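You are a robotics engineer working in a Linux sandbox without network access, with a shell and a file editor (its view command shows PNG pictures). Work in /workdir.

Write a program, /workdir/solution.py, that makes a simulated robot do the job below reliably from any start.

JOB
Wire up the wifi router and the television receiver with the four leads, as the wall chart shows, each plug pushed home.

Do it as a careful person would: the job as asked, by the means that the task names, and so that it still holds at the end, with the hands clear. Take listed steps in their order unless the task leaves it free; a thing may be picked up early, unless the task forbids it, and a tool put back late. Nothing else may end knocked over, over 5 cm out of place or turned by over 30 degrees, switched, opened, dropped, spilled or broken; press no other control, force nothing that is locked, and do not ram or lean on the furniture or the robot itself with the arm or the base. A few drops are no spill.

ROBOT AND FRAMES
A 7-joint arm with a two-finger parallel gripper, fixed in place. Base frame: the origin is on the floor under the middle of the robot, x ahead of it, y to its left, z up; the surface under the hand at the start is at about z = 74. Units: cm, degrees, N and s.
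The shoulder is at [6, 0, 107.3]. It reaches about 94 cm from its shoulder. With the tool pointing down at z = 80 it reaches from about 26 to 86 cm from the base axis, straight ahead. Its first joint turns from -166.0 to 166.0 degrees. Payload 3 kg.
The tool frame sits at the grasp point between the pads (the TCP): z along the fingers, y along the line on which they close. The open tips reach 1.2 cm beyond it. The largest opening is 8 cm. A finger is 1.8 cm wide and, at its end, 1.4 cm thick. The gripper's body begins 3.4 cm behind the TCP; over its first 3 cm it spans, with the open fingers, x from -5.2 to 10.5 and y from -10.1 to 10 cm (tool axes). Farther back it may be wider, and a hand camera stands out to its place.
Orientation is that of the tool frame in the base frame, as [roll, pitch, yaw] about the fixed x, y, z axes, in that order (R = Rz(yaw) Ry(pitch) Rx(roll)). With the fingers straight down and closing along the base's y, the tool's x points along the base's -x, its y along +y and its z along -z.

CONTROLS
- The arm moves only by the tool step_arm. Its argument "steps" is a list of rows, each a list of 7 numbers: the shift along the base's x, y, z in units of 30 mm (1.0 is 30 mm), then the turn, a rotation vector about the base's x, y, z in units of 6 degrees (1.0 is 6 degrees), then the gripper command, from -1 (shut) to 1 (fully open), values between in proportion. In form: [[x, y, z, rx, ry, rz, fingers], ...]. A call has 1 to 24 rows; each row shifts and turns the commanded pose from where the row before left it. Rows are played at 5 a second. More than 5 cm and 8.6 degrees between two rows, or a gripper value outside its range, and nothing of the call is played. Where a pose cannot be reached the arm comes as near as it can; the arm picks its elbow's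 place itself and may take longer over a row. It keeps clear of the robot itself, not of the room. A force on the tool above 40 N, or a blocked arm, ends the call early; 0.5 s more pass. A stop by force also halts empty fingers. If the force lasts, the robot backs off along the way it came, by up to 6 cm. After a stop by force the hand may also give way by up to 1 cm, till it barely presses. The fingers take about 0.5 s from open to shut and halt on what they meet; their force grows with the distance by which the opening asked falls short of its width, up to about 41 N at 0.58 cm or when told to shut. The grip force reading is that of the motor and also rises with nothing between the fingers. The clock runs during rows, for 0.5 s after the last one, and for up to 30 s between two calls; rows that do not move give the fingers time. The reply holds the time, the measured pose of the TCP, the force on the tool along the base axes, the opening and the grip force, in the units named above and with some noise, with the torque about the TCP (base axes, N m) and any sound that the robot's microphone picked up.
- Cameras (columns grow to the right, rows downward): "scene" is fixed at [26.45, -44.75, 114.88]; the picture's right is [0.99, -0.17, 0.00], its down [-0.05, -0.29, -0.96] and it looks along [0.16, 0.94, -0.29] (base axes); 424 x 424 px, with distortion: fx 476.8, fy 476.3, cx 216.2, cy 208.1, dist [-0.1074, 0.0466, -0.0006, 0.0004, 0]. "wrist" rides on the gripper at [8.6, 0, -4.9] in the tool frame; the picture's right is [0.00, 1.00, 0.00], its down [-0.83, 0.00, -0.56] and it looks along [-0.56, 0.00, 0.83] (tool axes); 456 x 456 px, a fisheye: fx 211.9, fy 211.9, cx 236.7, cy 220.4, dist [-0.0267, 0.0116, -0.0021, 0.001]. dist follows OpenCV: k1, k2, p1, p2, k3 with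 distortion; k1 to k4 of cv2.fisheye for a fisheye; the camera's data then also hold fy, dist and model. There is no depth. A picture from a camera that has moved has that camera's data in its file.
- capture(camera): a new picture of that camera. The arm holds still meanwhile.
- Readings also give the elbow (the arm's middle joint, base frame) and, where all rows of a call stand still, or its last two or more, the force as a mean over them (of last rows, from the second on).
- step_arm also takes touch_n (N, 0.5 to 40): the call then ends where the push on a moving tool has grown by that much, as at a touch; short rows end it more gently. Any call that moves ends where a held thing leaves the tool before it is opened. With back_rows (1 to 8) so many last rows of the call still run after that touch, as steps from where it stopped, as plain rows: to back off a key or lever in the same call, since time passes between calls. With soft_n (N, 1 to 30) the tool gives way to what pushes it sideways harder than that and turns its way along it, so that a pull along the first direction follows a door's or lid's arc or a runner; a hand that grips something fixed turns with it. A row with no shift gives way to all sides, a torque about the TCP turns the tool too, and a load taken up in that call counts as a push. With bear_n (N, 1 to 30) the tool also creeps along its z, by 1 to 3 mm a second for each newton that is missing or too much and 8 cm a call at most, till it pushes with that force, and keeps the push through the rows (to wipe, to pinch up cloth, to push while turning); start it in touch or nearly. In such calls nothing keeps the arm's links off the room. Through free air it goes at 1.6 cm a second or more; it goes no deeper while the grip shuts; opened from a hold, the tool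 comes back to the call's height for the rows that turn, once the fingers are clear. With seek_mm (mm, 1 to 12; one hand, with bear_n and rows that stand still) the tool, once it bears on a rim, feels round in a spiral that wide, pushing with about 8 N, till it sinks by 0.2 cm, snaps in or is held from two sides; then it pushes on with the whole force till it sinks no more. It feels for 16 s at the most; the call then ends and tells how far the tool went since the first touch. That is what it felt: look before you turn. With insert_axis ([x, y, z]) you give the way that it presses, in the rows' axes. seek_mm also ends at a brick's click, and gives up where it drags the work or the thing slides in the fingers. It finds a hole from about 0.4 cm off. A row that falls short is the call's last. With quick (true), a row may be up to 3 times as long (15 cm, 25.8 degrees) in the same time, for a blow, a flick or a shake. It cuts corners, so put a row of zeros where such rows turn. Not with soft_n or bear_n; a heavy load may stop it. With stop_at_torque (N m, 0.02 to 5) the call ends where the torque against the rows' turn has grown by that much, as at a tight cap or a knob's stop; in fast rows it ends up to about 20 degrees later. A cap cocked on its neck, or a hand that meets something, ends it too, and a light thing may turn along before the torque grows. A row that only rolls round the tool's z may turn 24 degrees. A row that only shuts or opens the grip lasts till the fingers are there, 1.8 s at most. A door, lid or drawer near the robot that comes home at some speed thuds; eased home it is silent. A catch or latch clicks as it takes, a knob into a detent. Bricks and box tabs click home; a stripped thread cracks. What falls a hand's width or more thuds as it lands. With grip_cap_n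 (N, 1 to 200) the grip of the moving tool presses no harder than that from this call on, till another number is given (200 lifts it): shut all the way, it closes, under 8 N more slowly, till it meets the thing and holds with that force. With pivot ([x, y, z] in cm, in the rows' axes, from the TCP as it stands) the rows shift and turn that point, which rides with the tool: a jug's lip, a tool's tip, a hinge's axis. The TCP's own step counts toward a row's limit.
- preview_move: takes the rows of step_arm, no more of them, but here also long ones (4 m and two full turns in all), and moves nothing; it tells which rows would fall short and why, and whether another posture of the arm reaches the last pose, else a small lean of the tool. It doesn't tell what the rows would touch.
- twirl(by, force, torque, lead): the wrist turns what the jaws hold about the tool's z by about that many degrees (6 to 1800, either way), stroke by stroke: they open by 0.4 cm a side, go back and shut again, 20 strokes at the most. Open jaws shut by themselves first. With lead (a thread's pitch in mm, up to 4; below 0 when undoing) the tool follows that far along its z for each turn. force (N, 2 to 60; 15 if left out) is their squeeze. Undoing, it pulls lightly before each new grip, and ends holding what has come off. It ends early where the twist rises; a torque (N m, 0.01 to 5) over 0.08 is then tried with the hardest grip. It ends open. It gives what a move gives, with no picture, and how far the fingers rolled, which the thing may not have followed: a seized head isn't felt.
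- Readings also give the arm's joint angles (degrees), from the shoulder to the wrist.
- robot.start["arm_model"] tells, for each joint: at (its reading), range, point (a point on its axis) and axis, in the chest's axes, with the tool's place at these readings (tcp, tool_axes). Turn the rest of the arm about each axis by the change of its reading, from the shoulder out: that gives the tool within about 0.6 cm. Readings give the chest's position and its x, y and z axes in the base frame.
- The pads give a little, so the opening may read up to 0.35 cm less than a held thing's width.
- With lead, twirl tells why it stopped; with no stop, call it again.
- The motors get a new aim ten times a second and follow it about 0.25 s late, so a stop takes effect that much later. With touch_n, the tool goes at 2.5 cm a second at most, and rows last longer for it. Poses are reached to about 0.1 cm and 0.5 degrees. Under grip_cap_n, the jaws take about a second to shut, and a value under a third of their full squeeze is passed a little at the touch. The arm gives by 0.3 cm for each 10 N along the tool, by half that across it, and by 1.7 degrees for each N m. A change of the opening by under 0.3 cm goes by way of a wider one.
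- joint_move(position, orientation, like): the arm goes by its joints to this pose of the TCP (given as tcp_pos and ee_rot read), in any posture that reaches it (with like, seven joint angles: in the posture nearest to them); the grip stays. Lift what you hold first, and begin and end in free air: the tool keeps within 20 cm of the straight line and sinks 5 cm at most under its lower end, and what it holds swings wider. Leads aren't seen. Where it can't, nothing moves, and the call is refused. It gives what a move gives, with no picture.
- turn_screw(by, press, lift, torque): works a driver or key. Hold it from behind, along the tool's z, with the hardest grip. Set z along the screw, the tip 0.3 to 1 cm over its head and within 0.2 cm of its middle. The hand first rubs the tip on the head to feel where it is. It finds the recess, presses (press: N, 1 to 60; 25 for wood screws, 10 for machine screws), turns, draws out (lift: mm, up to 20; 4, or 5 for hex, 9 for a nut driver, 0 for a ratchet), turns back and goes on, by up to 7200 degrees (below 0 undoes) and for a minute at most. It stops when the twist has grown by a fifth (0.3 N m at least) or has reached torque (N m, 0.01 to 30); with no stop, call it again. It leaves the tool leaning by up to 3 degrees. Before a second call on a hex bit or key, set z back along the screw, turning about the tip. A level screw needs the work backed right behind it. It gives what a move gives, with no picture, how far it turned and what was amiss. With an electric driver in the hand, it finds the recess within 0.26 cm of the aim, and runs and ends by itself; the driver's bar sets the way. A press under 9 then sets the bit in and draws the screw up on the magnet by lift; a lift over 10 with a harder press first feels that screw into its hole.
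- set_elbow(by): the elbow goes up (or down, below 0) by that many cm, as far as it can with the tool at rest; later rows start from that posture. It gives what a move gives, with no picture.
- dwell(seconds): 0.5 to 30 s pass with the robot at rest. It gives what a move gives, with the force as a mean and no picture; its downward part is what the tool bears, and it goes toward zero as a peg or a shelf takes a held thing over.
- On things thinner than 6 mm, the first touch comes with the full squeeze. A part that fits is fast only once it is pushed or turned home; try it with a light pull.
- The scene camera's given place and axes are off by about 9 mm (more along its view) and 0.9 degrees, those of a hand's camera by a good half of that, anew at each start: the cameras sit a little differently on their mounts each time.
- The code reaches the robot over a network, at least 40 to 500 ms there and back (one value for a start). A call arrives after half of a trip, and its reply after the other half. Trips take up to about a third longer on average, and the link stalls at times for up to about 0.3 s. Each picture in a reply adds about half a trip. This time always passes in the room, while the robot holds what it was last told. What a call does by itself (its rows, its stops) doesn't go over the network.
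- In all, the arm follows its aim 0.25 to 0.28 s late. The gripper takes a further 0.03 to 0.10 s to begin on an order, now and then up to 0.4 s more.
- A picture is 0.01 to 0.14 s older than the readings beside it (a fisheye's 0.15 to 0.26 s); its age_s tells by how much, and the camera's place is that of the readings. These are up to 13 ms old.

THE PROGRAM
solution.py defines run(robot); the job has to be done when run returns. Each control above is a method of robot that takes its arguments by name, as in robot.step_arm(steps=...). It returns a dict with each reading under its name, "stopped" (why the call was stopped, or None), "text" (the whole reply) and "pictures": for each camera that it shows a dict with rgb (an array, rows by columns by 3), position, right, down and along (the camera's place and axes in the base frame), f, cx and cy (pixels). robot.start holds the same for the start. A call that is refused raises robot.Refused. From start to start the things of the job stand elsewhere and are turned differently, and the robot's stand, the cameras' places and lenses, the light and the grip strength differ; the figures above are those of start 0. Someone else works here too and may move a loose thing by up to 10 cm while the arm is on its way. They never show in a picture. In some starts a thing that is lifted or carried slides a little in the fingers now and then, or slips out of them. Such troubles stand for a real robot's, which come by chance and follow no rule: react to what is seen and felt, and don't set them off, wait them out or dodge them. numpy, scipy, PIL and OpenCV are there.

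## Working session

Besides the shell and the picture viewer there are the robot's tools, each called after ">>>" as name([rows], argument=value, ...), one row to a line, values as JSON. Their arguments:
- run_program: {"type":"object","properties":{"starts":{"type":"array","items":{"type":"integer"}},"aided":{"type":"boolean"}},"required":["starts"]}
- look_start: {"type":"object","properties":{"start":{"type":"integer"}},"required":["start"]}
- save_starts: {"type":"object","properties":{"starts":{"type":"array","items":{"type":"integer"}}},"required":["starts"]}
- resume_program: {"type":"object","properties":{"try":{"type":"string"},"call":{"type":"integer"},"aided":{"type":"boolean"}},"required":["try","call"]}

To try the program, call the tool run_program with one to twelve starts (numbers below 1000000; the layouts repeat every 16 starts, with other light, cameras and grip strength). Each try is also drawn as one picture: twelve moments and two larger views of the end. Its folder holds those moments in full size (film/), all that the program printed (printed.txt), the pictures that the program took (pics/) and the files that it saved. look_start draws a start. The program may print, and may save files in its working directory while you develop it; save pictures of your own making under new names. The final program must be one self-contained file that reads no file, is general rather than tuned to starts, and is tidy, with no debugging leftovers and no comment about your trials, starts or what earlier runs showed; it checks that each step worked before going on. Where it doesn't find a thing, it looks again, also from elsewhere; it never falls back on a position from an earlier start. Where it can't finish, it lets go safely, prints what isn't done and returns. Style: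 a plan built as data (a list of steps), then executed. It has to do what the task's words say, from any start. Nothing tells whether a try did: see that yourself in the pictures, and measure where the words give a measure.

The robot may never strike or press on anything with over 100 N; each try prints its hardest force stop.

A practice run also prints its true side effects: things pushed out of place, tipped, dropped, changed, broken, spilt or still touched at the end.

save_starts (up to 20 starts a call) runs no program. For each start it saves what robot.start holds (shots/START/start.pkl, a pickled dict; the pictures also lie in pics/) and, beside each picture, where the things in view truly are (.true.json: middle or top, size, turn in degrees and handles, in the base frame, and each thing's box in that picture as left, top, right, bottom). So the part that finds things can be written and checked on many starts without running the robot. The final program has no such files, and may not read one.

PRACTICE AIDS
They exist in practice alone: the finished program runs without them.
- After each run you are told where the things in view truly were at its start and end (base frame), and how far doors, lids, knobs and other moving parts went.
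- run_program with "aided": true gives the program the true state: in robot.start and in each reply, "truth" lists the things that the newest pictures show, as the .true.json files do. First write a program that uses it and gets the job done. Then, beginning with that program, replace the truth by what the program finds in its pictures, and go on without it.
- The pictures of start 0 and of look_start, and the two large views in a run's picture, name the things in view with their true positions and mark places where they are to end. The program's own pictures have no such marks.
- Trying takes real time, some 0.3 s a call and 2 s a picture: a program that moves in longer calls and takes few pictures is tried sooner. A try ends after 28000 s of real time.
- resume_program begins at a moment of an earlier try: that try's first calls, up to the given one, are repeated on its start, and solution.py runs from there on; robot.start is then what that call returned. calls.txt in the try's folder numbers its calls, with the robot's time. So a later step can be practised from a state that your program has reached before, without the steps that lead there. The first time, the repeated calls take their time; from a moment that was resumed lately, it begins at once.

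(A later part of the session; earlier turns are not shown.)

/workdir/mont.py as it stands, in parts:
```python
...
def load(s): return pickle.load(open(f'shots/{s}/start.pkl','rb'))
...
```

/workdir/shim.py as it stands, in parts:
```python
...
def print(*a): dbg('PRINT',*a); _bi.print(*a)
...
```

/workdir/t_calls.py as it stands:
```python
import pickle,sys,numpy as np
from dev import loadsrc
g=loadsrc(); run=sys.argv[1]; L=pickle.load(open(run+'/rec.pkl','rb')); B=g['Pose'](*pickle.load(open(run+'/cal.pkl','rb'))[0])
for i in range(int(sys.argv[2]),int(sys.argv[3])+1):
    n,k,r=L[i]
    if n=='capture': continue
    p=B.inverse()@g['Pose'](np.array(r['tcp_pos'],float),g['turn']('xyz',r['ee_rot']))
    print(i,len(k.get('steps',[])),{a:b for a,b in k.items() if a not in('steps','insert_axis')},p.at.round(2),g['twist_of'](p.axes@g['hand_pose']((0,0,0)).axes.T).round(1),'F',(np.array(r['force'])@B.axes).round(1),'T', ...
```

```bash
cd /workdir && python t_calls.py runs/018_start91 1 235 | awk '{print substr($0,1,260)}' | grep -v "^[0-9]* [0-9]* {} .* None$" | head -100; echo; python t_calls.py runs/018_start91 1 396 | grep -i "force\|40" | head
```

```text
22 7 {'touch_n': 4.0} [ 19.45 -18.07   2.11] [ 4.9 -0.1 -4.4] F [-0.1 -0.4 -1.4] T [-0.01 -0.    0.  ] 3.0 None
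23 9 {'touch_n': 4.0} [ 19.44 -18.04   1.59] [ 4.9 -0.1 -4.4] F [-0.2  0.5 -0.1] T [-0.03 -0.01  0.  ] 3.0 None
25 24 {'touch_n': 4.0} [ 9.95 -7.55  6.94] [ 5.3  0.1 -0.3] F [ 0.2 -0.1 -0.6] T [-0.03 -0.03  0.02] 2.05 None
26 4 {'touch_n': 4.0} [10.06 -4.41  4.49] [ 5.3  0.1 -0.3] F [-0.2  0.6 -0.1] T [-0.03  0.03  0.02] 2.05 None
27 6 {'touch_n': 4.0} [10.05 -3.33  4.54] [ 5.3  0.1 -0.3] F [ 0.2 -0.1 -0.3] T [ 0.01  0.01 -0.01] 2.05 None
28 5 {'touch_n': 2.5} [ 9.95 -2.41  4.46] [ 5.  -0.4  0.3] F [ 0.4  0.1 -1.3] T [-0.    0.04 -0.02] 2.05 stopped in row 5: the force on the tool changed by as much as was asked; the commanded pose now lies on the row's line, as far along as the tool got
29 2 {'bear_n': 18.0, 'seek_mm': 4} [10.05 -1.56  4.49] [ 4.  -0.4 -0.1] F [-0.   0.1 -1.6] T [0.01 0.01 0.01] 2.04 stopped in row 2: it sank and bears again, or is held from two sides; the commanded pose is now the measured one
50 7 {'touch_n': 4.0} [ 23.41 -16.33   2.49] [  0.1  -0.1 -67.9] F [-0.1 -0.1  1.2] T [-0.01  0.02  0.01] 1.47 None
51 9 {'touch_n': 4.0} [ 23.46 -16.34   1.86] [  0.1  -0.1 -67.9] F [-0.3  0.3 -0.6] T [-0.01  0.03  0.02] 1.47 None
53 11 {'touch_n': 4.0} [ 22.02 -17.65   5.92] [  0.1   0.  -67.9] F [ 0.4  0.4 -0.6] T [ 0.02 -0.01 -0.02] 0.36 None
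54 5 {'touch_n': 4.0} [ 22.06 -17.71   1.57] [  0.1  -0.1 -67.9] F [ 0.5  0.9 -0.2] T [-0.03 -0.    0.  ] 0.36 None
75 7 {'touch_n': 4.0} [ 21.64 -18.98   2.9 ] [  0.1  -0.1 -70.8] F [ 0.5  0.5 -0.4] T [-0.03 -0.03 -0.02] 1.48 None
76 8 {'touch_n': 4.0} [ 21.74 -19.     2.41] [  0.1  -0.1 -70.8] F [ 0.8 -0.1 -1.7] T [-0.01  0.02 -0.01] 1.48 None
78 10 {'touch_n': 4.0} [ 19.76 -19.41   6.29] [ -0.    0.1 -70.7] F [-1.1  0.3  0.4] T [ 0.03  0.03 -0.02] 0.34 None
79 5 {'touch_n': 4.0} [ 19.8  -19.41   1.72] [  0.    0.2 -70.8] F [0.  0.  0.8] T [-0.01  0.02 -0.02] 0.34 None
105 7 {'touch_n': 4.0} [ 25.68 -20.63   2.19] [   3.4   -4.9 -112.5] F [-0.   0.1 -0.4] T [0.   0.   0.01] 2.92 None
106 9 {'touch_n': 4.0} [ 25.64 -20.59   1.56] [   3.4   -4.9 -112.5] F [ 0.6 -0.1  0.4] T [ 0.   -0.01  0.  ] 2.92 None
108 24 {'touch_n': 4.0} [20.96 -7.51  6.93] [ 4.8 -0.4  0. ] F [-0.4  0.1 -0.3] T [-0.01 -0.    0.04] 2.04 None
109 2 {'touch_n': 4.0} [20.96 -7.51  6.93] [ 4.8 -0.4  0.1] F [-0.5 -0.4 -0.3] T [-0.01 -0.01  0.02] 2.04 None
110 4 {'touch_n': 4.0} [21.01 -4.34  4.48] [5.1 0.1 0. ] F [-0.7 -0.3  0.3] T [-0.01  0.02  0.  ] 2.04 None
111 6 {'touch_n': 4.0} [21.03 -3.34  4.48] [5.2 0.1 0. ] F [-0.1  0.2 -0.4] T [-0.01 -0.01 -0.02] 2.04 None
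112 5 {'touch_n': 2.5} [20.93 -2.53  4.45] [5.2 0.  0. ] F [ 0.2 -1.1  0.7] T [-0.    0.01 -0.02] 2.04 stopped in row 5: the force on the tool changed by as much as was asked; the commanded pose now lies on the row's line, as far along as the tool got
113 2 {'bear_n': 18.0, 'seek_mm': 4} [21.01 -2.03  4.72] [ 2.8 -0.  -0.7] F [-0.1  0.4 -0.5] T [ 0.04 -0.08  0.03] 2.04 stopped in row 2: it sank and bears again, or is held from two sides; the commanded pose is now the measured one
115 2 {'touch_n': 4.0} [21.04 -4.39  5.  ] [ 4.8  0.1 -0.1] F [ 0.3 -1.   0.2] T [-0.02  0.02  0.  ] 2.04 None
116 6 {'touch_n': 4.0} [21.08 -3.34  5.02] [ 4.8  0.2 -0.1] F [ 0.1  0.8 -1.1] T [-0.01 -0.    0.01] 2.04 None
117 5 {'touch_n': 2.5} [20.93 -2.57  5.  ] [ 4.7  0.2 -0.1] F [-0.1 -0.4 -0.5] T [-0.03  0.01 -0.03] 2.04 stopped in row 5: the force on the tool changed by as much as was asked; the commanded pose now lies on the row's line, as far along as the tool got
118 2 {'bear_n': 18.0, 'seek_mm': 4} [21.07 -2.03  4.75] [3.6 0.3 0.6] F [ 0.6 -0.4 -1.7] T [ 0.05  0.09 -0.03] 2.04 stopped in row 2: it sank and bears again, or is held from two sides; the commanded pose is now the measured one
120 2 {'touch_n': 4.0} [21.03 -4.39  4.  ] [4.6 0.1 0.1] F [ 0.8  0.5 -0.2] T [0.01 0.01 0.  ] 2.04 None
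121 6 {'touch_n': 4.0} [20.99 -3.29  3.97] [5.  0.1 0.1] F [ 0.1 -0.4 -0.1] T [-0.01 -0.    0.  ] 2.04 None
122 5 {'touch_n': 2.5} [20.99 -2.56  3.96] [5.  0.1 0.1] F [-0.3 -0.4 -0.1] T [-0.    0.01 -0.02] 2.04 stopped in row 5: the force on the tool changed by as much as was asked; the commanded pose now lies on the row's line, as far along as the tool got
123 2 {'bear_n': 18.0, 'seek_mm': 4} [21.08 -2.04  4.71] [3.7 0.4 0.6] F [-1.1 -8.1 -4.2] T [-0.16 -0.08  0.06] 2.04 None
125 7 {'touch_n': 4.0} [21.19 -8.51  7.45] [ 5.3  0.1 -0.3] F [ 0.1  0.3 -0.2] T [-0.01  0.05 -0.01] 2.04 None
126 11 {'touch_n': 4.0} [21.27 -8.15  2.11] [ 5.8 -0.  -0.3] F [ 0.   0.  -0.3] T [ 0.01 -0.01 -0.01] 2.04 None
147 7 {'touch_n': 4.0} [ 19.77 -14.73   2.51] [ 0.   0.  -9.9] F [ 0.7 -0.8  0.1] T [0.01 0.04 0.  ] 1.48 None
148 8 {'touch_n': 4.0} [ 19.74 -14.73   1.95] [ 0.   0.  -9.9] F [-0.6 -0.   0.8] T [-0.03  0.01  0.  ] 1.48 None
150 10 {'touch_n': 4.0} [ 18.74 -16.45   5.93] [ 0.   0.  -9.9] F [-0.   0.3 -0.1] T [ 0.    0.   -0.04] 0.36 None
151 5 {'touch_n': 4.0} [ 18.73 -16.38   1.68] [ 0.   0.  -9.9] F [-0.2  1.1  0.6] T [-0.01  0.01  0.  ] 0.36 None
172 7 {'touch_n': 4.0} [ 15.87 -15.52   2.01] [ 0.   0.1 56.9] F [-0.4 -0.4 -0.3] T [0.01 0.05 0.02] 1.48 None
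173 8 {'touch_n': 4.0} [ 15.86 -15.57   1.39] [ 0.   0.1 56.9] F [-0.6 -0.7 -0.3] T [-0.01 -0.05  0.03] 1.48 None
175 10 {'touch_n': 4.0} [ 11.86 -14.54   5.39] [ 0.   0.1 57. ] F [ 0.  -1.1 -0.9] T [-0.    0.01  0.02] 0.32 None
176 4 {'touch_n': 4.0} [ 11.83 -14.57   1.6 ] [ 0.   0.1 56.9] F [ 0.7 -0.1 -0.8] T [-0.02  0.04 -0.01] 0.32 None
202 7 {'touch_n': 4.0} [ 25.29 -16.88   2.19] [  3.5  -4.2 -93.8] F [-0.1 -0.3  0.6] T [-0.01 -0.03 -0.03] 3.0 None
203 9 {'touch_n': 4.0} [ 25.27 -16.87   1.58] [  3.5  -4.2 -93.8] F [ 0.4  0.6 -0.5] T [ 0.02 -0.02 -0.01] 3.0 None
205 23 {'touch_n': 4.0} [21.01 -7.5   7.01] [5.  0.3 0.1] F [ 0.1  1.1 -0.1] T [ 0.01  0.02 -0.03] 2.01 None
206 4 {'touch_n': 4.0} [20.95 -4.48  4.44] [5.  0.3 0.2] F [-0.5 -0.1 -0.3] T [ 0.01  0.01 -0.01] 2.01 None
207 6 {'touch_n': 4.0} [21.   -3.42  4.49] [5.  0.3 0.1] F [ 0.1  0.6 -0.6] T [ 0.01 -0.01  0.  ] 2.01 None
208 5 {'touch_n': 2.5} [21.07 -2.68  4.43] [ 4.9 -0.2  0.1] F [ 0.3 -1.1  0.3] T [-0.02 -0.04  0.  ] 2.01 stopped in row 5: the force on the tool changed by as much as was asked; the commanded pose now lies on the row's line, as far along as the tool got
209 2 {'bear_n': 18.0, 'seek_mm': 4} [21.02 -1.93  4.71] [ 3.3 -0.1  0.2] F [ 0.6 -1.1 -0.4] T [ 0.11  0.06 -0.03] 2.01 stopped in row 2: it sank and bears again, or is held from two sides; the commanded pose is now the measured one
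230 7 {'touch_n': 4.0} [ 9.92 -1.87  5.09] [ 5.  -0.1  0.1] F [-1.   0.3 -0.1] T [ 0.    0.   -0.01] 3.01 None
231 9 {'touch_n': 4.0} [ 9.94 -1.92  4.48] [ 5.  -0.1  0.1] F [-0.4 -0.6  1.1] T [ 0.   -0.01  0.  ] 3.01 None
233 2 {'bear_n': 18.0, 'seek_mm': 4} [10.03 -1.78  4.6 ] [2.7 0.2 0.5] F [ 2.3 -5.2 -7.9] T [-0.16 -0.05 -0.12] 2.02 None

28 5 {'touch_n': 2.5} [ 9.95 -2.41  4.46] [ 5.  -0.4  0.3] F [ 0.4  0.1 -1.3] T [-0.    0.04 -0.02] 2.05 stopped in row 5: the force on the tool changed by as much as was asked; the commanded pose now lies on the row's line, as far along as the tool got
40 9 {} [ 0.07 -4.95 16.88] [-0.1  0.2 -0.3] F [-1.4 -0.   0.1] T [ 0.02  0.01 -0.03] 8.01 None
112 5 {'touch_n': 2.5} [20.93 -2.53  4.45] [5.2 0.  0. ] F [ 0.2 -1.1  0.7] T [-0.    0.01 -0.02] 2.04 stopped in row 5: the force on the tool changed by as much as was asked; the commanded pose now lies on the row's line, as far along as the tool got
117 5 {'touch_n': 2.5} [20.93 -2.57  5.  ] [ 4.7  0.2 -0.1] F [-0.1 -0.4 -0.5] T [-0.03  0.01 -0.03] 2.04 stopped in row 5: the force on the tool changed by as much as was asked; the commanded pose now lies on the row's line, as far along as the tool got
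122 5 {'touch_n': 2.5} [20.99 -2.56  3.96] [5.  0.1 0.1] F [-0.3 -0.4 -0.1] T [-0.    0.01 -0.02] 2.04 stopped in row 5: the force on the tool changed by as much as was asked; the commanded pose now lies on the row's line, as far along as the tool got
208 5 {'touch_n': 2.5} [21.07 -2.68  4.43] [ 4.9 -0.2  0.1] F [ 0.3 -1.1  0.3] T [-0.02 -0.04  0.  ] 2.01 stopped in row 5: the force on the tool changed by as much as was asked; the commanded pose now lies on the row's line, as far along as the tool got
240 9 {} [23.92 -4.9  17.13] [ 0.1 -0.1  0.2] F [-0.4 -0.4  0.3] T [ 0.02  0.05 -0.02] 7.99 None
275 0 {'position': [35.88816418841502, 34.898658140341375, 91.0316003193708], 'orientation': [-180.0, 10.000000000000002, -135.0201001377498], 'like': [49.4742575148822, 5.0, 0.0, 140.0, 0.0, 35.0, 4.494357652632004]} [-1.000e-02 -1.404e+01  1.703e+01] [10.2 -0.2  0.2] F [-0.6 -0.3 -0.4] T [ 0.01 -0.01  0.  ] 7.97 None
295 5 {'touch_n': 2.5} [31.   -2.77  4.43] [ 5.2 -0.1  0. ] F [ 0.5 -0.5  0. ] T [ 0.03  0.01 -0.02] 1.52 stopped in row 5: the force on the tool changed by as much as was asked; the commanded pose now lies on the row's line, as far along as the tool got
340 12 {} [ -8.66 -14.23  10.07] [-0.1 -0.3 46.9] F [ 0.1 -0.4  0.2] T [ 0.01 -0.01  0.02] 4.98 None
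```

View /workdir/runs/018_start91/film.png

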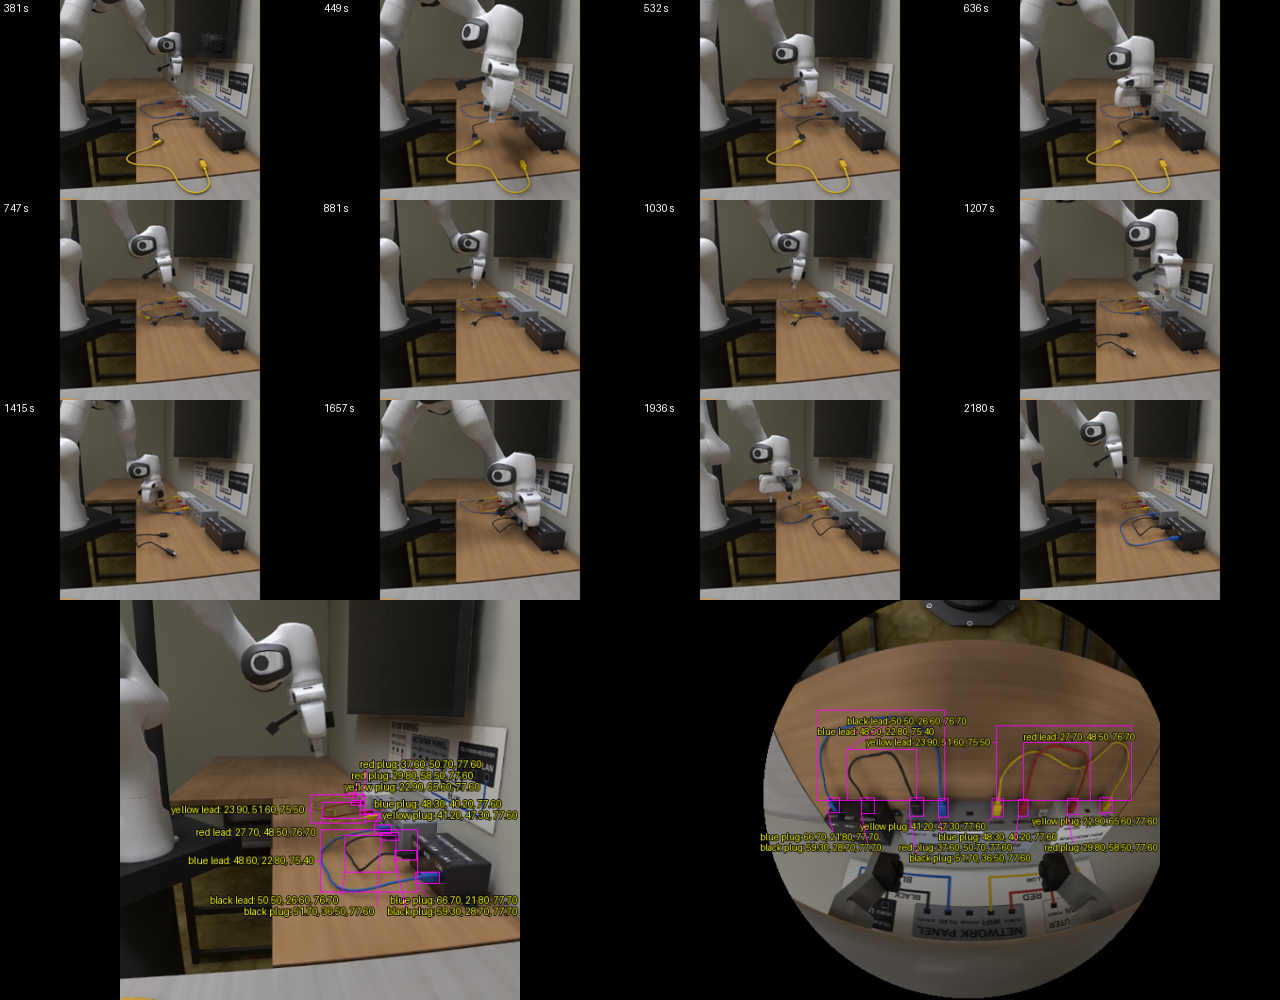

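```bash
cd /workdir && grep -n '!' runs/015_start91/dbg.txt | cut -c1-220; echo; grep -n "scene\|drag\|push\|PRINT" runs/015_start91/dbg.txt | cut -c1-230 | sed -n 1,90p; echo; cat runs/017_start91/dbg.txt | cut -c1-220
```

```text
79:     ! 661 heard: pop
110:     ! 898 out of reach, approached as far as the arm can: row 2 (row 2: the arm would meet the robot's body; short by 1.6 cm and 0.0 degrees)
112:     ! 902 out of reach, approached as far as the arm can: row 1 (row 1: the arm would meet the robot's body; short by 0.7 cm and 4.0 degrees)
114:     ! 903 out of reach, approached as far as the arm can: row 1 (row 1: the arm would meet the robot's body; short by 2.0 cm and 0.0 degrees)
115:     ! 904 out of reach, approached as far as the arm can: row 1 (row 1: the arm would meet the robot's body; short by 2.0 cm and 0.0 degrees)
116:     ! 905 out of reach, approached as far as the arm can: row 1 (row 1: the arm would meet the robot's body; short by 2.7 cm and 0.0 degrees)
120:     ! 924 out of reach, approached as far as the arm can: row 2 (row 2: the arm would meet the robot's body; short by 1.1 cm and 0.0 degrees)
122:     ! 928 out of reach, approached as far as the arm can: row 1 (row 1: the arm would meet the robot's body; short by 0.8 cm and 4.0 degrees)
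124:     ! 929 out of reach, approached as far as the arm can: row 1 (row 1: the arm would meet the robot's body; short by 1.8 cm and 0.0 degrees)
125:     ! 930 out of reach, approached as far as the arm can: row 1 (row 1: the arm would meet the robot's body; short by 2.0 cm and 0.0 degrees)
126:     ! 931 out of reach, approached as far as the arm can: row 1 (row 1: the arm would meet the robot's body; short by 2.6 cm and 0.0 degrees)
130:     ! 950 out of reach, approached as far as the arm can: row 2 (row 2: the arm would meet the robot's body; short by 1.5 cm and 0.0 degrees)
132:     ! 954 out of reach, approached as far as the arm can: row 1 (row 1: the arm would meet the robot's body; short by 0.8 cm and 4.0 degrees)
134:     ! 955 out of reach, approached as far as the arm can: row 1 (row 1: the arm would meet the robot's body; short by 1.8 cm and 0.0 degrees)
135:     ! 956 out of reach, approached as far as the arm can: row 1 (row 1: the arm would meet the robot's body; short by 2.0 cm and 0.0 degrees)
136:     ! 957 out of reach, approached as far as the arm can: row 1 (row 1: the arm would meet the robot's body; short by 3.5 cm and 0.0 degrees)
140:     ! 976 out of reach, approached as far as the arm can: row 2 (row 2: the arm would meet the robot's body; short by 1.4 cm and 0.0 degrees)
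142:     ! 980 out of reach, approached as far as the arm can: row 1 (row 1: the arm would meet the robot's body; short by 0.7 cm and 4.0 degrees)
144:     ! 981 out of reach, approached as far as the arm can: row 1 (row 1: the arm would meet the robot's body; short by 1.8 cm and 0.0 degrees)
145:     ! 982 out of reach, approached as far as the arm can: row 1 (row 1: the arm would meet the robot's body; short by 2.0 cm and 0.0 degrees)
146:     ! 983 out of reach, approached as far as the arm can: row 1 (row 1: the arm would meet the robot's body; short by 3.5 cm and 0.0 degrees)
150:     ! 1002 out of reach, approached as far as the arm can: row 2 (row 2: the arm would meet the robot's body; short by 1.8 cm and 0.0 degrees)
152:     ! 1006 out of reach, approached as far as the arm can: row 1 (row 1: the arm would meet the robot's body; short by 0.8 cm and 4.0 degrees)
154:     ! 1007 out of reach, approached as far as the arm can: row 1 (row 1: the arm would meet the robot's body; short by 1.7 cm and 0.0 degrees)
155:     ! 1008 out of reach, approached as far as the arm can: row 1 (row 1: the arm would meet the robot's body; short by 2.0 cm and 0.0 degrees)
156:     ! 1009 out of reach, approached as far as the arm can: row 1 (row 1: the arm would meet the robot's body; short by 3.4 cm and 0.0 degrees)
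160:     ! 1028 out of reach, approached as far as the arm can: row 2 (row 2: the arm would meet the robot's body; short by 1.5 cm and 0.0 degrees)
162:     ! 1032 out of reach, approached as far as the arm can: row 1 (row 1: the arm would meet the robot's body; short by 0.7 cm and 4.0 degrees)
164:     ! 1033 out of reach, approached as far as the arm can: row 1 (row 1: the arm would meet the robot's body; short by 1.9 cm and 0.0 degrees)
165:     ! 1034 out of reach, approached as far as the arm can: row 1 (row 1: the arm would meet the robot's body; short by 1.9 cm and 0.0 degrees)
166:     ! 1035 out of reach, approached as far as the arm can: row 1 (row 1: the arm would meet the robot's body; short by 2.6 cm and 0.0 degrees)
170:     ! 1054 out of reach, approached as far as the arm can: row 2 (row 2: the arm would meet the robot's body; short by 1.5 cm and 0.0 degrees)
172:     ! 1058 out of reach, approached as far as the arm can: row 1 (row 1: the arm would meet the robot's body; short by 0.7 cm and 4.0 degrees)
174:     ! 1059 out of reach, approached as far as the arm can: row 1 (row 1: the arm would meet the robot's body; short by 1.9 cm and 0.0 degrees)
175:     ! 1060 out of reach, approached as far as the arm can: row 1 (row 1: the arm would meet the robot's body; short by 2.0 cm and 0.0 degrees)
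176:     ! 1061 out of reach, approached as far as the arm can: row 1 (row 1: the arm would meet the robot's body; short by 2.6 cm and 0.0 degrees)

2:[37 53s] scene red -21,-10,0.6/-12,-0,-2 -11,-12,0.6/-12,1,1 | bla 7,-13,0.4/-16,-2,-24 18,-17,0.5/-16,2,18 | yel 7,-7,0.7/-5,1,-5 33,-9,0.7/-6,0,-5 | blu -29,-13,0.8/17,0,10 -5,-5,0.8/16,2,5 ['yel>bla']
4:[51 85s] push panel POWER True True 1.21 [0.05, -0.03, 0.0]
5:[68 107s] scene red -22,-9,0.6/26,1,-4 IN | bla 7,-13,0.5/-16,-1,-23 18,-17,0.5/-16,2,17 | yel 7,-7,0.7/-5,1,-6 33,-9,0.7/-5,2,-6 | blu -30,-13,0.8/17,0,10 -4,-5,0.8/16,2,4 ['yel>bla']
7:[82 138s] push router POWER True True 1.2 [0.04, -0.02, -0.02]
8:[98 158s] scene red IN IN | bla 7,-13,0.5/-17,-1,-24 18,-17,0.5/-16,2,17 | yel 7,-7,0.8/-5,2,-5 33,-9,0.7/-6,0,-6 | blu -30,-13,0.8/17,-0,10 -4,-5,0.8/16,2,4 ['yel>bla']
10:[98 158s] drag ('yellow', [13.4, -16.8, 0.3], -48, 4.0, [19.1, -11.0])
11:[122 205s] scene red IN IN | bla 7,-14,0.5/-17,1,-20 20,-18,0.5/-24,1,-6 | yel 16,-20,0.9/34,2,-5 40,-11,0.8/47,5,-15 | blu -29,-13,0.8/17,0,10 -4,-5,0.8/16,2,4 ['yel>bla']
13:[122 205s] drag ('yellow', [30.1, -24.4, 0.3], -32, 4.0, [8.0, 0.0])
14:[145 248s] scene red IN IN | bla 7,-14,0.5/-6,1,-21 22,-19,0.5/-29,0,-12 | yel 19,-22,0.9/55,-2,-4 41,-10,0.8/83,13,-8 | blu -29,-13,0.8/17,-0,10 -4,-5,0.8/16,2,4 ['yel>bla']
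16:[145 248s] drag ('yellow', [22.6, -24.3, 0.6], 42, 4.0, [6.0, 0.0])
17:[168 290s] scene red IN IN | bla 7,-14,0.5/-6,1,-20 23,-19,0.5/-34,1,-10 | yel 26,-21,1.3/42,11,5 41,-10,0.9/91,13,-5 | blu -30,-13,0.8/17,0,9 -4,-5,0.8/16,2,4 []
19:[182 321s] push panel SCREEN True True 1.98 [0.07, 0.14, 0.01]
20:[199 344s] scene red IN IN | bla IN 23,-18,0.4/-69,3,12 | yel 26,-21,1.4/38,12,3 41,-9,0.8/92,13,-5 | blu -29,-13,0.8/17,0,10 -4,-5,0.8/16,2,4 []
22:[199 344s] drag ('black', [18.8, -19.7, 0.3], -70, 4.0, [-2.8, -2.8])
23:[221 383s] scene red IN IN | bla IN 20,-21,0.3/-86,1,14 | yel 26,-21,0.8/38,4,4 41,-9,0.8/91,12,-4 | blu -29,-13,0.8/17,0,10 -4,-5,0.8/16,2,4 []
25:[221 383s] drag ('black', [13.9, -21.7, 0.3], -85, 4.0, [-1.9, -0.5])
26:[244 424s] scene red IN IN | bla IN 18,-21,0.4/-85,0,14 | yel 26,-21,0.8/38,4,5 41,-10,0.8/91,13,-6 | blu -29,-13,0.8/17,0,9 -4,-5,0.8/16,2,4 []
28:[244 424s] drag ('black', [10.3, -21.9, 0.3], 86, 4.0, [1.7, 1.0])
30:[270 471s] scene red IN IN | bla IN 20,-22,0.4/-92,2,11 | yel 26,-21,0.8/38,4,4 41,-10,0.8/91,11,-4 | blu -29,-13,0.8/17,0,10 -4,-5,0.8/16,2,5 []
32:[270 471s] drag ('black', [7.7, -19.2, 0.4], 17, 4.0, [-3.0, 5.2])
33:[293 512s] scene red IN IN | bla IN 17,-19,0.3/-84,-0,16 | yel 26,-21,0.8/38,4,5 41,-10,0.9/92,13,-6 | blu -29,-13,0.8/17,0,10 -4,-5,0.8/16,2,5 []
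35:[293 512s] drag ('black', [4.5, -17.3, 0.5], 11, 4.0, [3.9, 1.0])
36:[316 551s] scene red IN IN | bla IN 21,-19,0.4/-84,1,20 | yel 26,-21,0.8/38,4,4 41,-9,0.8/92,13,-5 | blu -30,-13,0.8/17,1,9 -4,-5,0.8/16,2,4 []
38:[316 551s] drag ('black', [6.5, -14.9, 1.2], 35, 4.0, [-1.0, 3.9])
39:[338 589s] scene red IN IN | bla IN 19,-17,0.3/-79,3,18 | yel 26,-21,0.8/38,4,5 41,-9,0.9/91,12,-5 | blu -29,-13,0.8/17,0,9 -5,-5,0.8/16,1,5 []
40:PRINT black lead: the black plug is not where it was; looking again
42:[362 628s] scene red IN IN | bla IN 19,-17,0.3/-80,1,18 | yel 26,-21,0.8/38,4,5 41,-9,0.9/91,11,-3 | blu -30,-13,0.8/17,0,10 -4,-5,0.8/16,2,4 []
43:PRINT black lead: the black plug is not where it was; looking again
44:[383 660s] scene red IN IN | bla IN 19,-17,0.3/-79,1,18 | yel 26,-21,0.8/38,4,4 41,-9,0.8/91,12,-4 | blu -29,-13,0.8/16,1,9 -4,-5,0.8/15,2,4 []
45:PRINT Could not connect the black lead (panel SCREEN to receiver VIDEO): its plugs are not both home
47:[400 720s] push router WAN True True 1.51 [0.02, -0.03, -0.01]
48:[416 740s] scene red IN IN | bla IN 7,-20,0.7/-110,0,0 | yel IN -0,-23,0.8/-54,1,-4 | blu -30,-13,0.8/17,1,9 -5,-5,0.8/13,2,5 ['yel>blu', 'yel>blu']
51:[419 749s] drag ('yellow', [-24.7, -16.4, 0.5], 93, 4.0, [-13.5, 3.6])
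52:[442 791s] scene red IN IN | bla IN 7,-20,0.7/-110,0,0 | yel IN -12,-25,0.9/-80,-1,-3 | blu -30,-12,0.7/7,-2,7 -5,-5,0.8/12,2,6 ['yel>blu', 'yel>blu']
54:[442 791s] drag ('blue', [-29.1, -18.8, 0.3], 5, 0.3, [-10.0, 0.0])
55:[464 829s] scene red IN IN | bla IN 7,-20,0.7/-110,0,0 | yel IN -14,-25,0.8/-66,6,-8 | blu -39,-13,0.8/3,-3,1 -6,-6,0.8/-26,0,8 ['yel>blu', 'yel>blu']
56:PRINT yellow lead: the yellow plug is not where it was; looking again
57:[486 861s] scene red IN IN | bla IN 7,-20,0.7/-110,0,0 | yel IN -14,-25,0.7/-66,6,-7 | blu -39,-13,0.8/4,-4,10 -6,-6,0.8/-26,1,11 ['yel>blu', 'yel>blu']
58:PRINT yellow lead: the yellow plug is not where it was; looking again
59:[507 891s] scene red IN IN | bla IN 7,-20,0.7/-117,0,0 | yel IN -14,-25,0.8/-66,6,-8 | blu -39,-13,0.7/3,-2,15 -6,-6,0.8/-25,1,10 ['yel>blu', 'yel>blu']
61:[507 891s] drag ('yellow', [-19.6, -27.9, 0.5], 113, 4.0, [8.7, 5.0])
62:[530 936s] scene red IN IN | bla IN 7,-20,0.7/-117,0,0 | yel IN -6,-20,0.7/-67,2,1 | blu -36,-12,0.7/0,-1,7 -6,-6,0.8/-25,1,10 ['yel>blu', 'yel>blu']
63:PRINT yellow lead: the yellow plug is not where it was; looking again
64:[551 965s] scene red IN IN | bla IN 7,-20,0.7/-107,0,0 | yel IN -6,-20,0.8/-67,3,1 | blu -36,-12,0.7/0,-1,4 -6,-6,0.8/-26,1,10 ['yel>blu', 'yel>blu']
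65:PRINT yellow lead: the yellow plug is not where it was; looking again
66:[573 996s] scene red IN IN | bla IN 7,-20,0.7/-110,0,0 | yel IN -6,-20,0.8/-67,3,0 | blu -36,-12,0.8/0,-1,2 -6,-6,0.8/-26,1,10 ['yel>blu', 'yel>blu']
69:[576 1005s] drag ('yellow', [-21.3, -18.2, 0.4], 28, 4.0, [5.8, -1.6])
70:[598 1040s] scene red IN IN | bla IN 7,-20,0.7/-114,0,0 | yel IN -3,-18,0.7/-45,1,6 | blu -35,-12,0.7/-2,-2,1 -6,-6,0.8/-26,1,9 ['yel>blu']
72:[612 1073s] push panel WIFI True True 1.51 [0.02, -0.0, -0.13]
73:[629 1096s] scene red IN IN | bla IN 7,-21,0.4/-119,3,5 | yel IN IN | blu -36,-12,0.7/-2,-1,6 -6,-6,0.8/-26,0,14 ['yel>blu']
75:[634 1116s] push router WAN True False 1.53 [0.06, -0.04, 0.05]
76:[651 1137s] scene red IN IN | bla IN 7,-20,0.7/-112,0,0 | yel IN IN | blu -36,-12,0.6/-2,-2,6 -6,-6,0.8/-26,1,14 ['yel>blu']
78:[651 1137s] drag ('black', [0.5, -9.2, 1.3], -28, 4.0, [9.7, -2.6])
80:[674 1179s] scene red IN IN | bla 31,-16,1.0/-76,0,0 26,-24,0.7/-99,0,0 | yel IN IN | blu -35,-12,0.7/-2,-2,6 -6,-6,0.7/-26,1,13 ['yel>blu']
82:[674 1179s] drag ('black', [20.4, -15.0, 1.3], -79, 4.0, [-6.9, -4.0])
83:[696 1222s] scene red IN IN | bla 19,-18,0.9/-74,2,19 16,-26,0.4/-89,3,1 | yel IN IN | blu -35,-12,0.7/-2,-2,6 -6,-6,0.6/-26,1,14 ['yel>blu']
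85:[696 1222s] drag ('blue', [-9.7, -16.9, 0.3], -26, 0.3, [5.0, -8.7])
86:[718 1261s] scene red IN IN | bla 19,-18,0.9/-74,1,19 16,-26,0.4/-89,5,2 | yel IN IN | blu -35,-12,0.7/19,-1,-9 -3,-14,0.7/-1,-0,5 []
88:[734 1310s] push receiver LAN True True 1.49 [0.06, 0.13, 0.02]
89:[750 1330s] scene red IN IN | bla 19,-18,0.7/-77,2,20 16,-26,0.4/-89,3,1 | yel IN IN | blu -2,-10,0.9/26,3,3 IN ['red>yel', 'red>yel', 'blu>bla']
91:[764 1361s] push panel FILMS True True 1.52 [0.04, 0.05, 0.01]
92:[781 1384s] scene red IN IN | bla 19,-17,0.6/-79,-13,20 15,-26,0.4/-96,-3,1 | yel IN IN | blu IN IN ['red>yel', 'red>yel', 'blu>bla']
94:[781 1384s] drag ('black', [6.2, -18.6, 2.1], -33, 0.3, [-26.0, 0.0])
95:[804 1428s] scene red IN IN | bla -7,-14,0.5/-59,-1,3 -11,-27,0.5/-103,2,0 | yel IN IN | blu IN IN ['red>yel', 'red>yel']
97:[804 1428s] drag ('black', [-17.4, -25.8, 0.5], 74, 4.0, [-5.2, 3.0])
98:[827 1469s] scene red IN IN | bla -10,-14,0.7/-69,-1,-31 -16,-25,0.5/-104,-3,4 | yel IN IN | blu IN IN ['red>yel', 'red>yel']
100:[827 1469s] drag ('black', [-21.7, -14.6, 2.4], -53, 4.0, [-3.0, -5.2])
101:[850 1510s] scene red IN IN | bla -20,-5,1.9/-72,0,0 -26,-16,0.7/-93,0,0 | yel IN IN | blu IN IN ['red>bla', 'red>yel', 'red>yel', 'bla>yel', 'bla>yel', 'bla>yel']
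103:PRINT black lead: the black plug is not where it was; looking again
104:[872 1543s] scene red IN IN | bla -17,-6,2.9/-87,0,0 -26,-16,0.8/-128,-11,-4 | yel -31,-2,3.6/2,-5,8 IN | blu IN IN ['bla>red', 'red>yel', 'red>yel', 'bla>yel', 'bla>yel', 'bla>yel']
106:[872 1543s] drag ('yellow', [-24.8, -12.6, 0.5], -39, 0.3, [13.9, -8.0])
108:[895 1583s] scene red IN IN | bla -18,-5,1.7/-71,-36,-59 -25,-17,0.7/-125,4,-8 | yel IN IN | blu IN IN ['bla>red', 'yel>red', 'yel>red', 'bla>yel', 'yel>bla']
113:PRINT black lead: a place is out of reach; looking again
118:[921 1625s] scene red IN IN | bla -17,-5,3.0/-79,0,0 -25,-17,0.7/-125,4,-9 | yel IN IN | blu IN IN ['bla>red', 'yel>red', 'yel>red', 'bla>yel', 'yel>bla']
123:PRINT black lead: a place is out of reach; looking again
128:[947 1666s] scene red IN IN | bla -18,-5,3.1/-75,0,0 -25,-17,0.7/-126,4,-11 | yel IN IN | blu IN IN ['bla>red', 'yel>red', 'yel>red', 'bla>yel', 'yel>bla']
133:PRINT black lead: a place is out of reach; looking again
138:[973 1708s] scene red IN IN | bla -18,-5,1.7/-71,-35,-60 -25,-17,0.7/-125,3,-9 | yel IN IN | blu IN IN ['bla>red', 'yel>red', 'yel>red', 'bla>yel', 'yel>bla']
143:PRINT black lead: a place is out of reach; looking again
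148:[999 1750s] scene red IN IN | bla -18,-5,3.2/-80,0,0 -25,-17,0.7/-126,4,-11 | yel IN IN | blu IN IN ['bla>red', 'yel>red', 'yel>red', 'bla>yel', 'yel>bla']
153:PRINT black lead: a place is out of reach; looking again
158:[1025 1792s] scene red IN IN | bla -17,-5,3.0/-78,0,0 -25,-17,0.7/-126,3,-11 | yel IN IN | blu IN IN ['bla>red', 'yel>red', 'yel>red', 'bla>yel', 'yel>bla']
163:PRINT black lead: a place is out of reach; looking again
168:[1051 1834s] scene red IN IN | bla -18,-5,1.7/-71,-36,-59 -25,-17,0.7/-125,3,-8 | yel IN IN | blu IN IN ['bla>red', 'yel>red', 'yel>red', 'bla>yel', 'yel>bla']
173:PRINT black lead: a place is out of reach; looking again
178:[1077 1876s] scene red IN IN | bla -18,-5,3.2/-73,0,0 -25,-17,0.8/-125,4,-9 | yel IN IN | blu IN IN ['bla>red', 'yel>red', 'yel>red', 'bla>yel', 'yel>bla']
180:PRINT Could not check the black lead (panel SCREEN to receiver VIDEO): its plugs are not both home
182:[1082 1895s] push panel WIFI True False 1.53 [-0.0, 0.0, 0.12]
183:[1098 1916s] scene red IN IN | bla -18,-5,1.7/-71,-36,-59 -25,-17,0.7/-126,4,-13 | yel IN IN | blu IN IN ['bla>red', 'yel>red', 'yel>red', 'bla>yel', 'yel>bla']
184:PRINT Not done: the black plug is not seen home in panel SCREEN; the black plug is not seen home in receiver VIDEO

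bench [45.79, 44.79, 74.03] shoulder [3.6, -59.8]
[14 400s] scene red IN IN | bla IN 20,-21,0.4/-86,0,14 | yel 26,-21,0.8/38,4,5 41,-9,0.9/91,13,-4 | blu -29,-13,0.8/16,1,10 -5,-5,0.9/15,2,5 []
[20 411s] plug black 1 [20.4, -21.2] -86.0 err None
[29 436s] push receiver VIDEO True True 2.01 [0.05, 0.02, -0.11]
[47 459s] scene red IN IN | bla IN IN | yel 26,-21,0.8/38,3,5 41,-9,0.8/91,13,-4 | blu -30,-13,0.8/17,0,9 -4,-5,0.8/16,2,5 []
[53 470s] plug yellow 0 [26.0, -21.1] 38.0 err None
[65 521s] push router WAN True True 1.53 [0.03, -0.0, -0.02]
[83 544s] scene red IN IN | bla IN IN | yel IN -0,-18,0.7/-43,4,-3 | blu -30,-13,0.7/17,1,8 -4,-5,0.8/16,2,4 ['yel>blu', 'yel>blu']
   hindered yellow 1 False move yellow still_awkward [-1.3, 9.7, 2.2, 9.0, 3.7, 3.0]
[83 544s] drag ('yellow', [-15.3, -18.3, 0.3], 32, 4.0, 0.0, [-9.7, 2.6])
[108 588s] scene red IN IN | bla IN IN | yel IN -7,-19,0.7/-58,-1,4 | blu -30,-13,0.8/-7,-0,3 -5,-5,0.8/-18,1,7 ['yel>blu', 'yel>blu']
   hindered yellow 1 False move blue still_beside [-1.2, 9.3, 2.4, 8.1, 2.2, 3.0]
[108 588s] drag ('blue', [-30.9, -22.5, 0.3], 3, 0.3, 0.0, [-4.2, -4.2])
[134 628s] scene red IN IN | bla IN IN | yel IN -10,-24,0.8/-60,1,-7 | blu -34,-17,0.7/-9,1,3 -10,-10,1.0/-10,5,1 ['yel>blu']
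   hindered yellow 1 False move yellow still_awkward [-1.2, 14.2, 0.5, 3.1, 2.0, 3.0]
[134 628s] drag ('yellow', [-28.7, -15.2, 0.8], 99, 4.0, 0.0, [-10.0, 0.0])
     posture 158 [88.0, -2.0, -39.0, 152.0, -6.0, 20.0, 9.0] [67.0, -2.0, -18.0, 152.0, -4.0, 20.0, 8.0] None
[162 683s] scene red IN IN | bla IN IN | yel IN -12,-24,0.8/-62,1,-6 | blu -34,-17,0.8/-16,3,5 -11,-10,0.7/-18,-1,19 ['red>blu', 'yel>blu']
   hindered yellow 1 False move blue still_beside [-1.2, 13.8, 1.0, 3.4, 1.8, 3.0]
[162 683s] drag ('blue', [-12.2, -16.1, 0.3], -10, 0.3, 0.0, [38.0, 0.0])
[188 737s] scene red IN IN | bla IN IN | yel IN 2,-23,0.8/-88,17,5 | blu -17,-18,0.8/73,4,5 27,-10,0.8/-12,2,-5 ['yel>blu']
   hindered yellow 1 False move yellow still_awkward [-1.3, 12.9, -0.2, 4.2, 0.3, 3.0]
[188 737s] drag ('yellow', [-22.7, -15.1, 0.6], -61, 4.0, 0.0, [-8.7, 5.0])
[213 781s] scene red IN IN | bla IN IN | yel IN -9,-24,0.8/-67,3,-5 | blu -17,-18,0.8/74,4,4 27,-10,0.7/-12,1,-3 []
   hindered yellow 1 False move blue still_beside [-0.1, 13.5, 0.5, 3.6, 1.3, 3.0]
[213 781s] drag ('blue', [-12.4, -19.4, 0.4], 71, 4.0, 0.0, [6.0, 0.0])
[238 828s] scene red IN IN | bla IN IN | yel IN -9,-24,0.7/-67,4,-4 | blu -10,-17,0.9/58,6,-14 27,-9,0.7/-1,1,-4 []
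[244 838s] plug yellow 1 [-8.5, -23.8] -66.0 err None
[254 865s] push panel WIFI True True 1.51 [0.05, -0.08, -0.03]
[272 889s] scene red IN IN | bla IN IN | yel IN IN | blu -10,-17,0.9/58,6,-11 27,-9,0.7/-1,1,-6 ['red>yel', 'red>yel']
PRESS router WAN 0.12500000000000056 0.12500000000000056
[278 911s] push router WAN True False 1.51 [0.06, -0.03, 0.06]
[296 934s] scene red IN IN | bla IN IN | yel IN IN | blu -10,-17,0.9/58,6,-12 27,-9,0.7/-1,1,-6 ['red>yel', 'red>yel']
[302 942s] plug blue 1 [26.8, -9.4] -2.0 err None
[311 965s] push receiver LAN True True 1.51 [0.02, 0.06, 0.02]
[329 987s] scene red IN IN | bla IN IN | yel IN IN | blu -8,-17,0.9/67,7,-6 IN ['red>yel', 'red>yel']
[335 996s] plug blue 0 [-8.2, -17.2] 66.0 err None
[345 1023s] push panel FILMS True True 1.52 [0.02, 0.05, -0.06]
[363 1048s] scene red IN IN | bla IN IN | yel IN IN | blu IN IN ['red>yel', 'red>yel']
PRINT Done: all eight plugs are home.
```

```bash
cd /workdir && cat > t_stops.py <<'E'
import pickle,sys,collections,numpy as np
for run in sys.argv[1:]:
    L=pickle.load(open(run+'/rec.pkl','rb')); c=collections.defaultdict(list)
    for i,(n,k,r) in enumerate(L):
        if r.get('stopped'): c[str(r['stopped']).split(':',1)[-1][:110]].append(i)
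    print(run)
    for k,v in c.items(): print('   ',k,v)
    F=[(np.linalg.norm(r['force']),i) for i,(n,k,r) in enumerate(L) if 'force' in r]
    print('   largest',[(round(f,1),i) for f,i in sorted(F)[::-1][:4]])
E
python t_stops.py runs/018_start91 runs/015_start91; sed -n 1,5p runs/018_start91/calls.txt | cut -c1-250; grep -n -i "force" runs/018_start91/calls.txt | cut -c1-250 | head; wc -l runs/018_start91/calls.txt
```

```text
runs/018_start91
     the force on the tool changed by as much as was asked; the commanded pose now lies on the row's line, as far  [28, 112, 117, 122, 208, 295, 353]
     it sank and bears again, or is held from two sides; the commanded pose is now the measured one [29, 113, 118, 209, 296, 354, 378]
   largest [(np.float64(9.7), 233), (np.float64(9.2), 123), (np.float64(2.6), 232), (np.float64(2.4), 114)]
runs/015_start91
     the force on the tool changed by as much as was asked; the commanded pose now lies on the row's line, as far  [50, 81, 181, 399, 510, 611, 733, 763, 877]
     it sank and bears again, or is held from two sides; the commanded pose is now the measured one [51, 82, 182, 400, 612, 634, 734, 764, 1082]
   largest [(np.float64(4.5), 881), (np.float64(4.3), 880), (np.float64(3.2), 126), (np.float64(3.2), 1081)]
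1 4.9 s step_arm
2 7.9 s step_arm
3 7.9 s capture
4 11.9 s step_arm
5 12.0 s capture
1200 runs/018_start91/calls.txt
```

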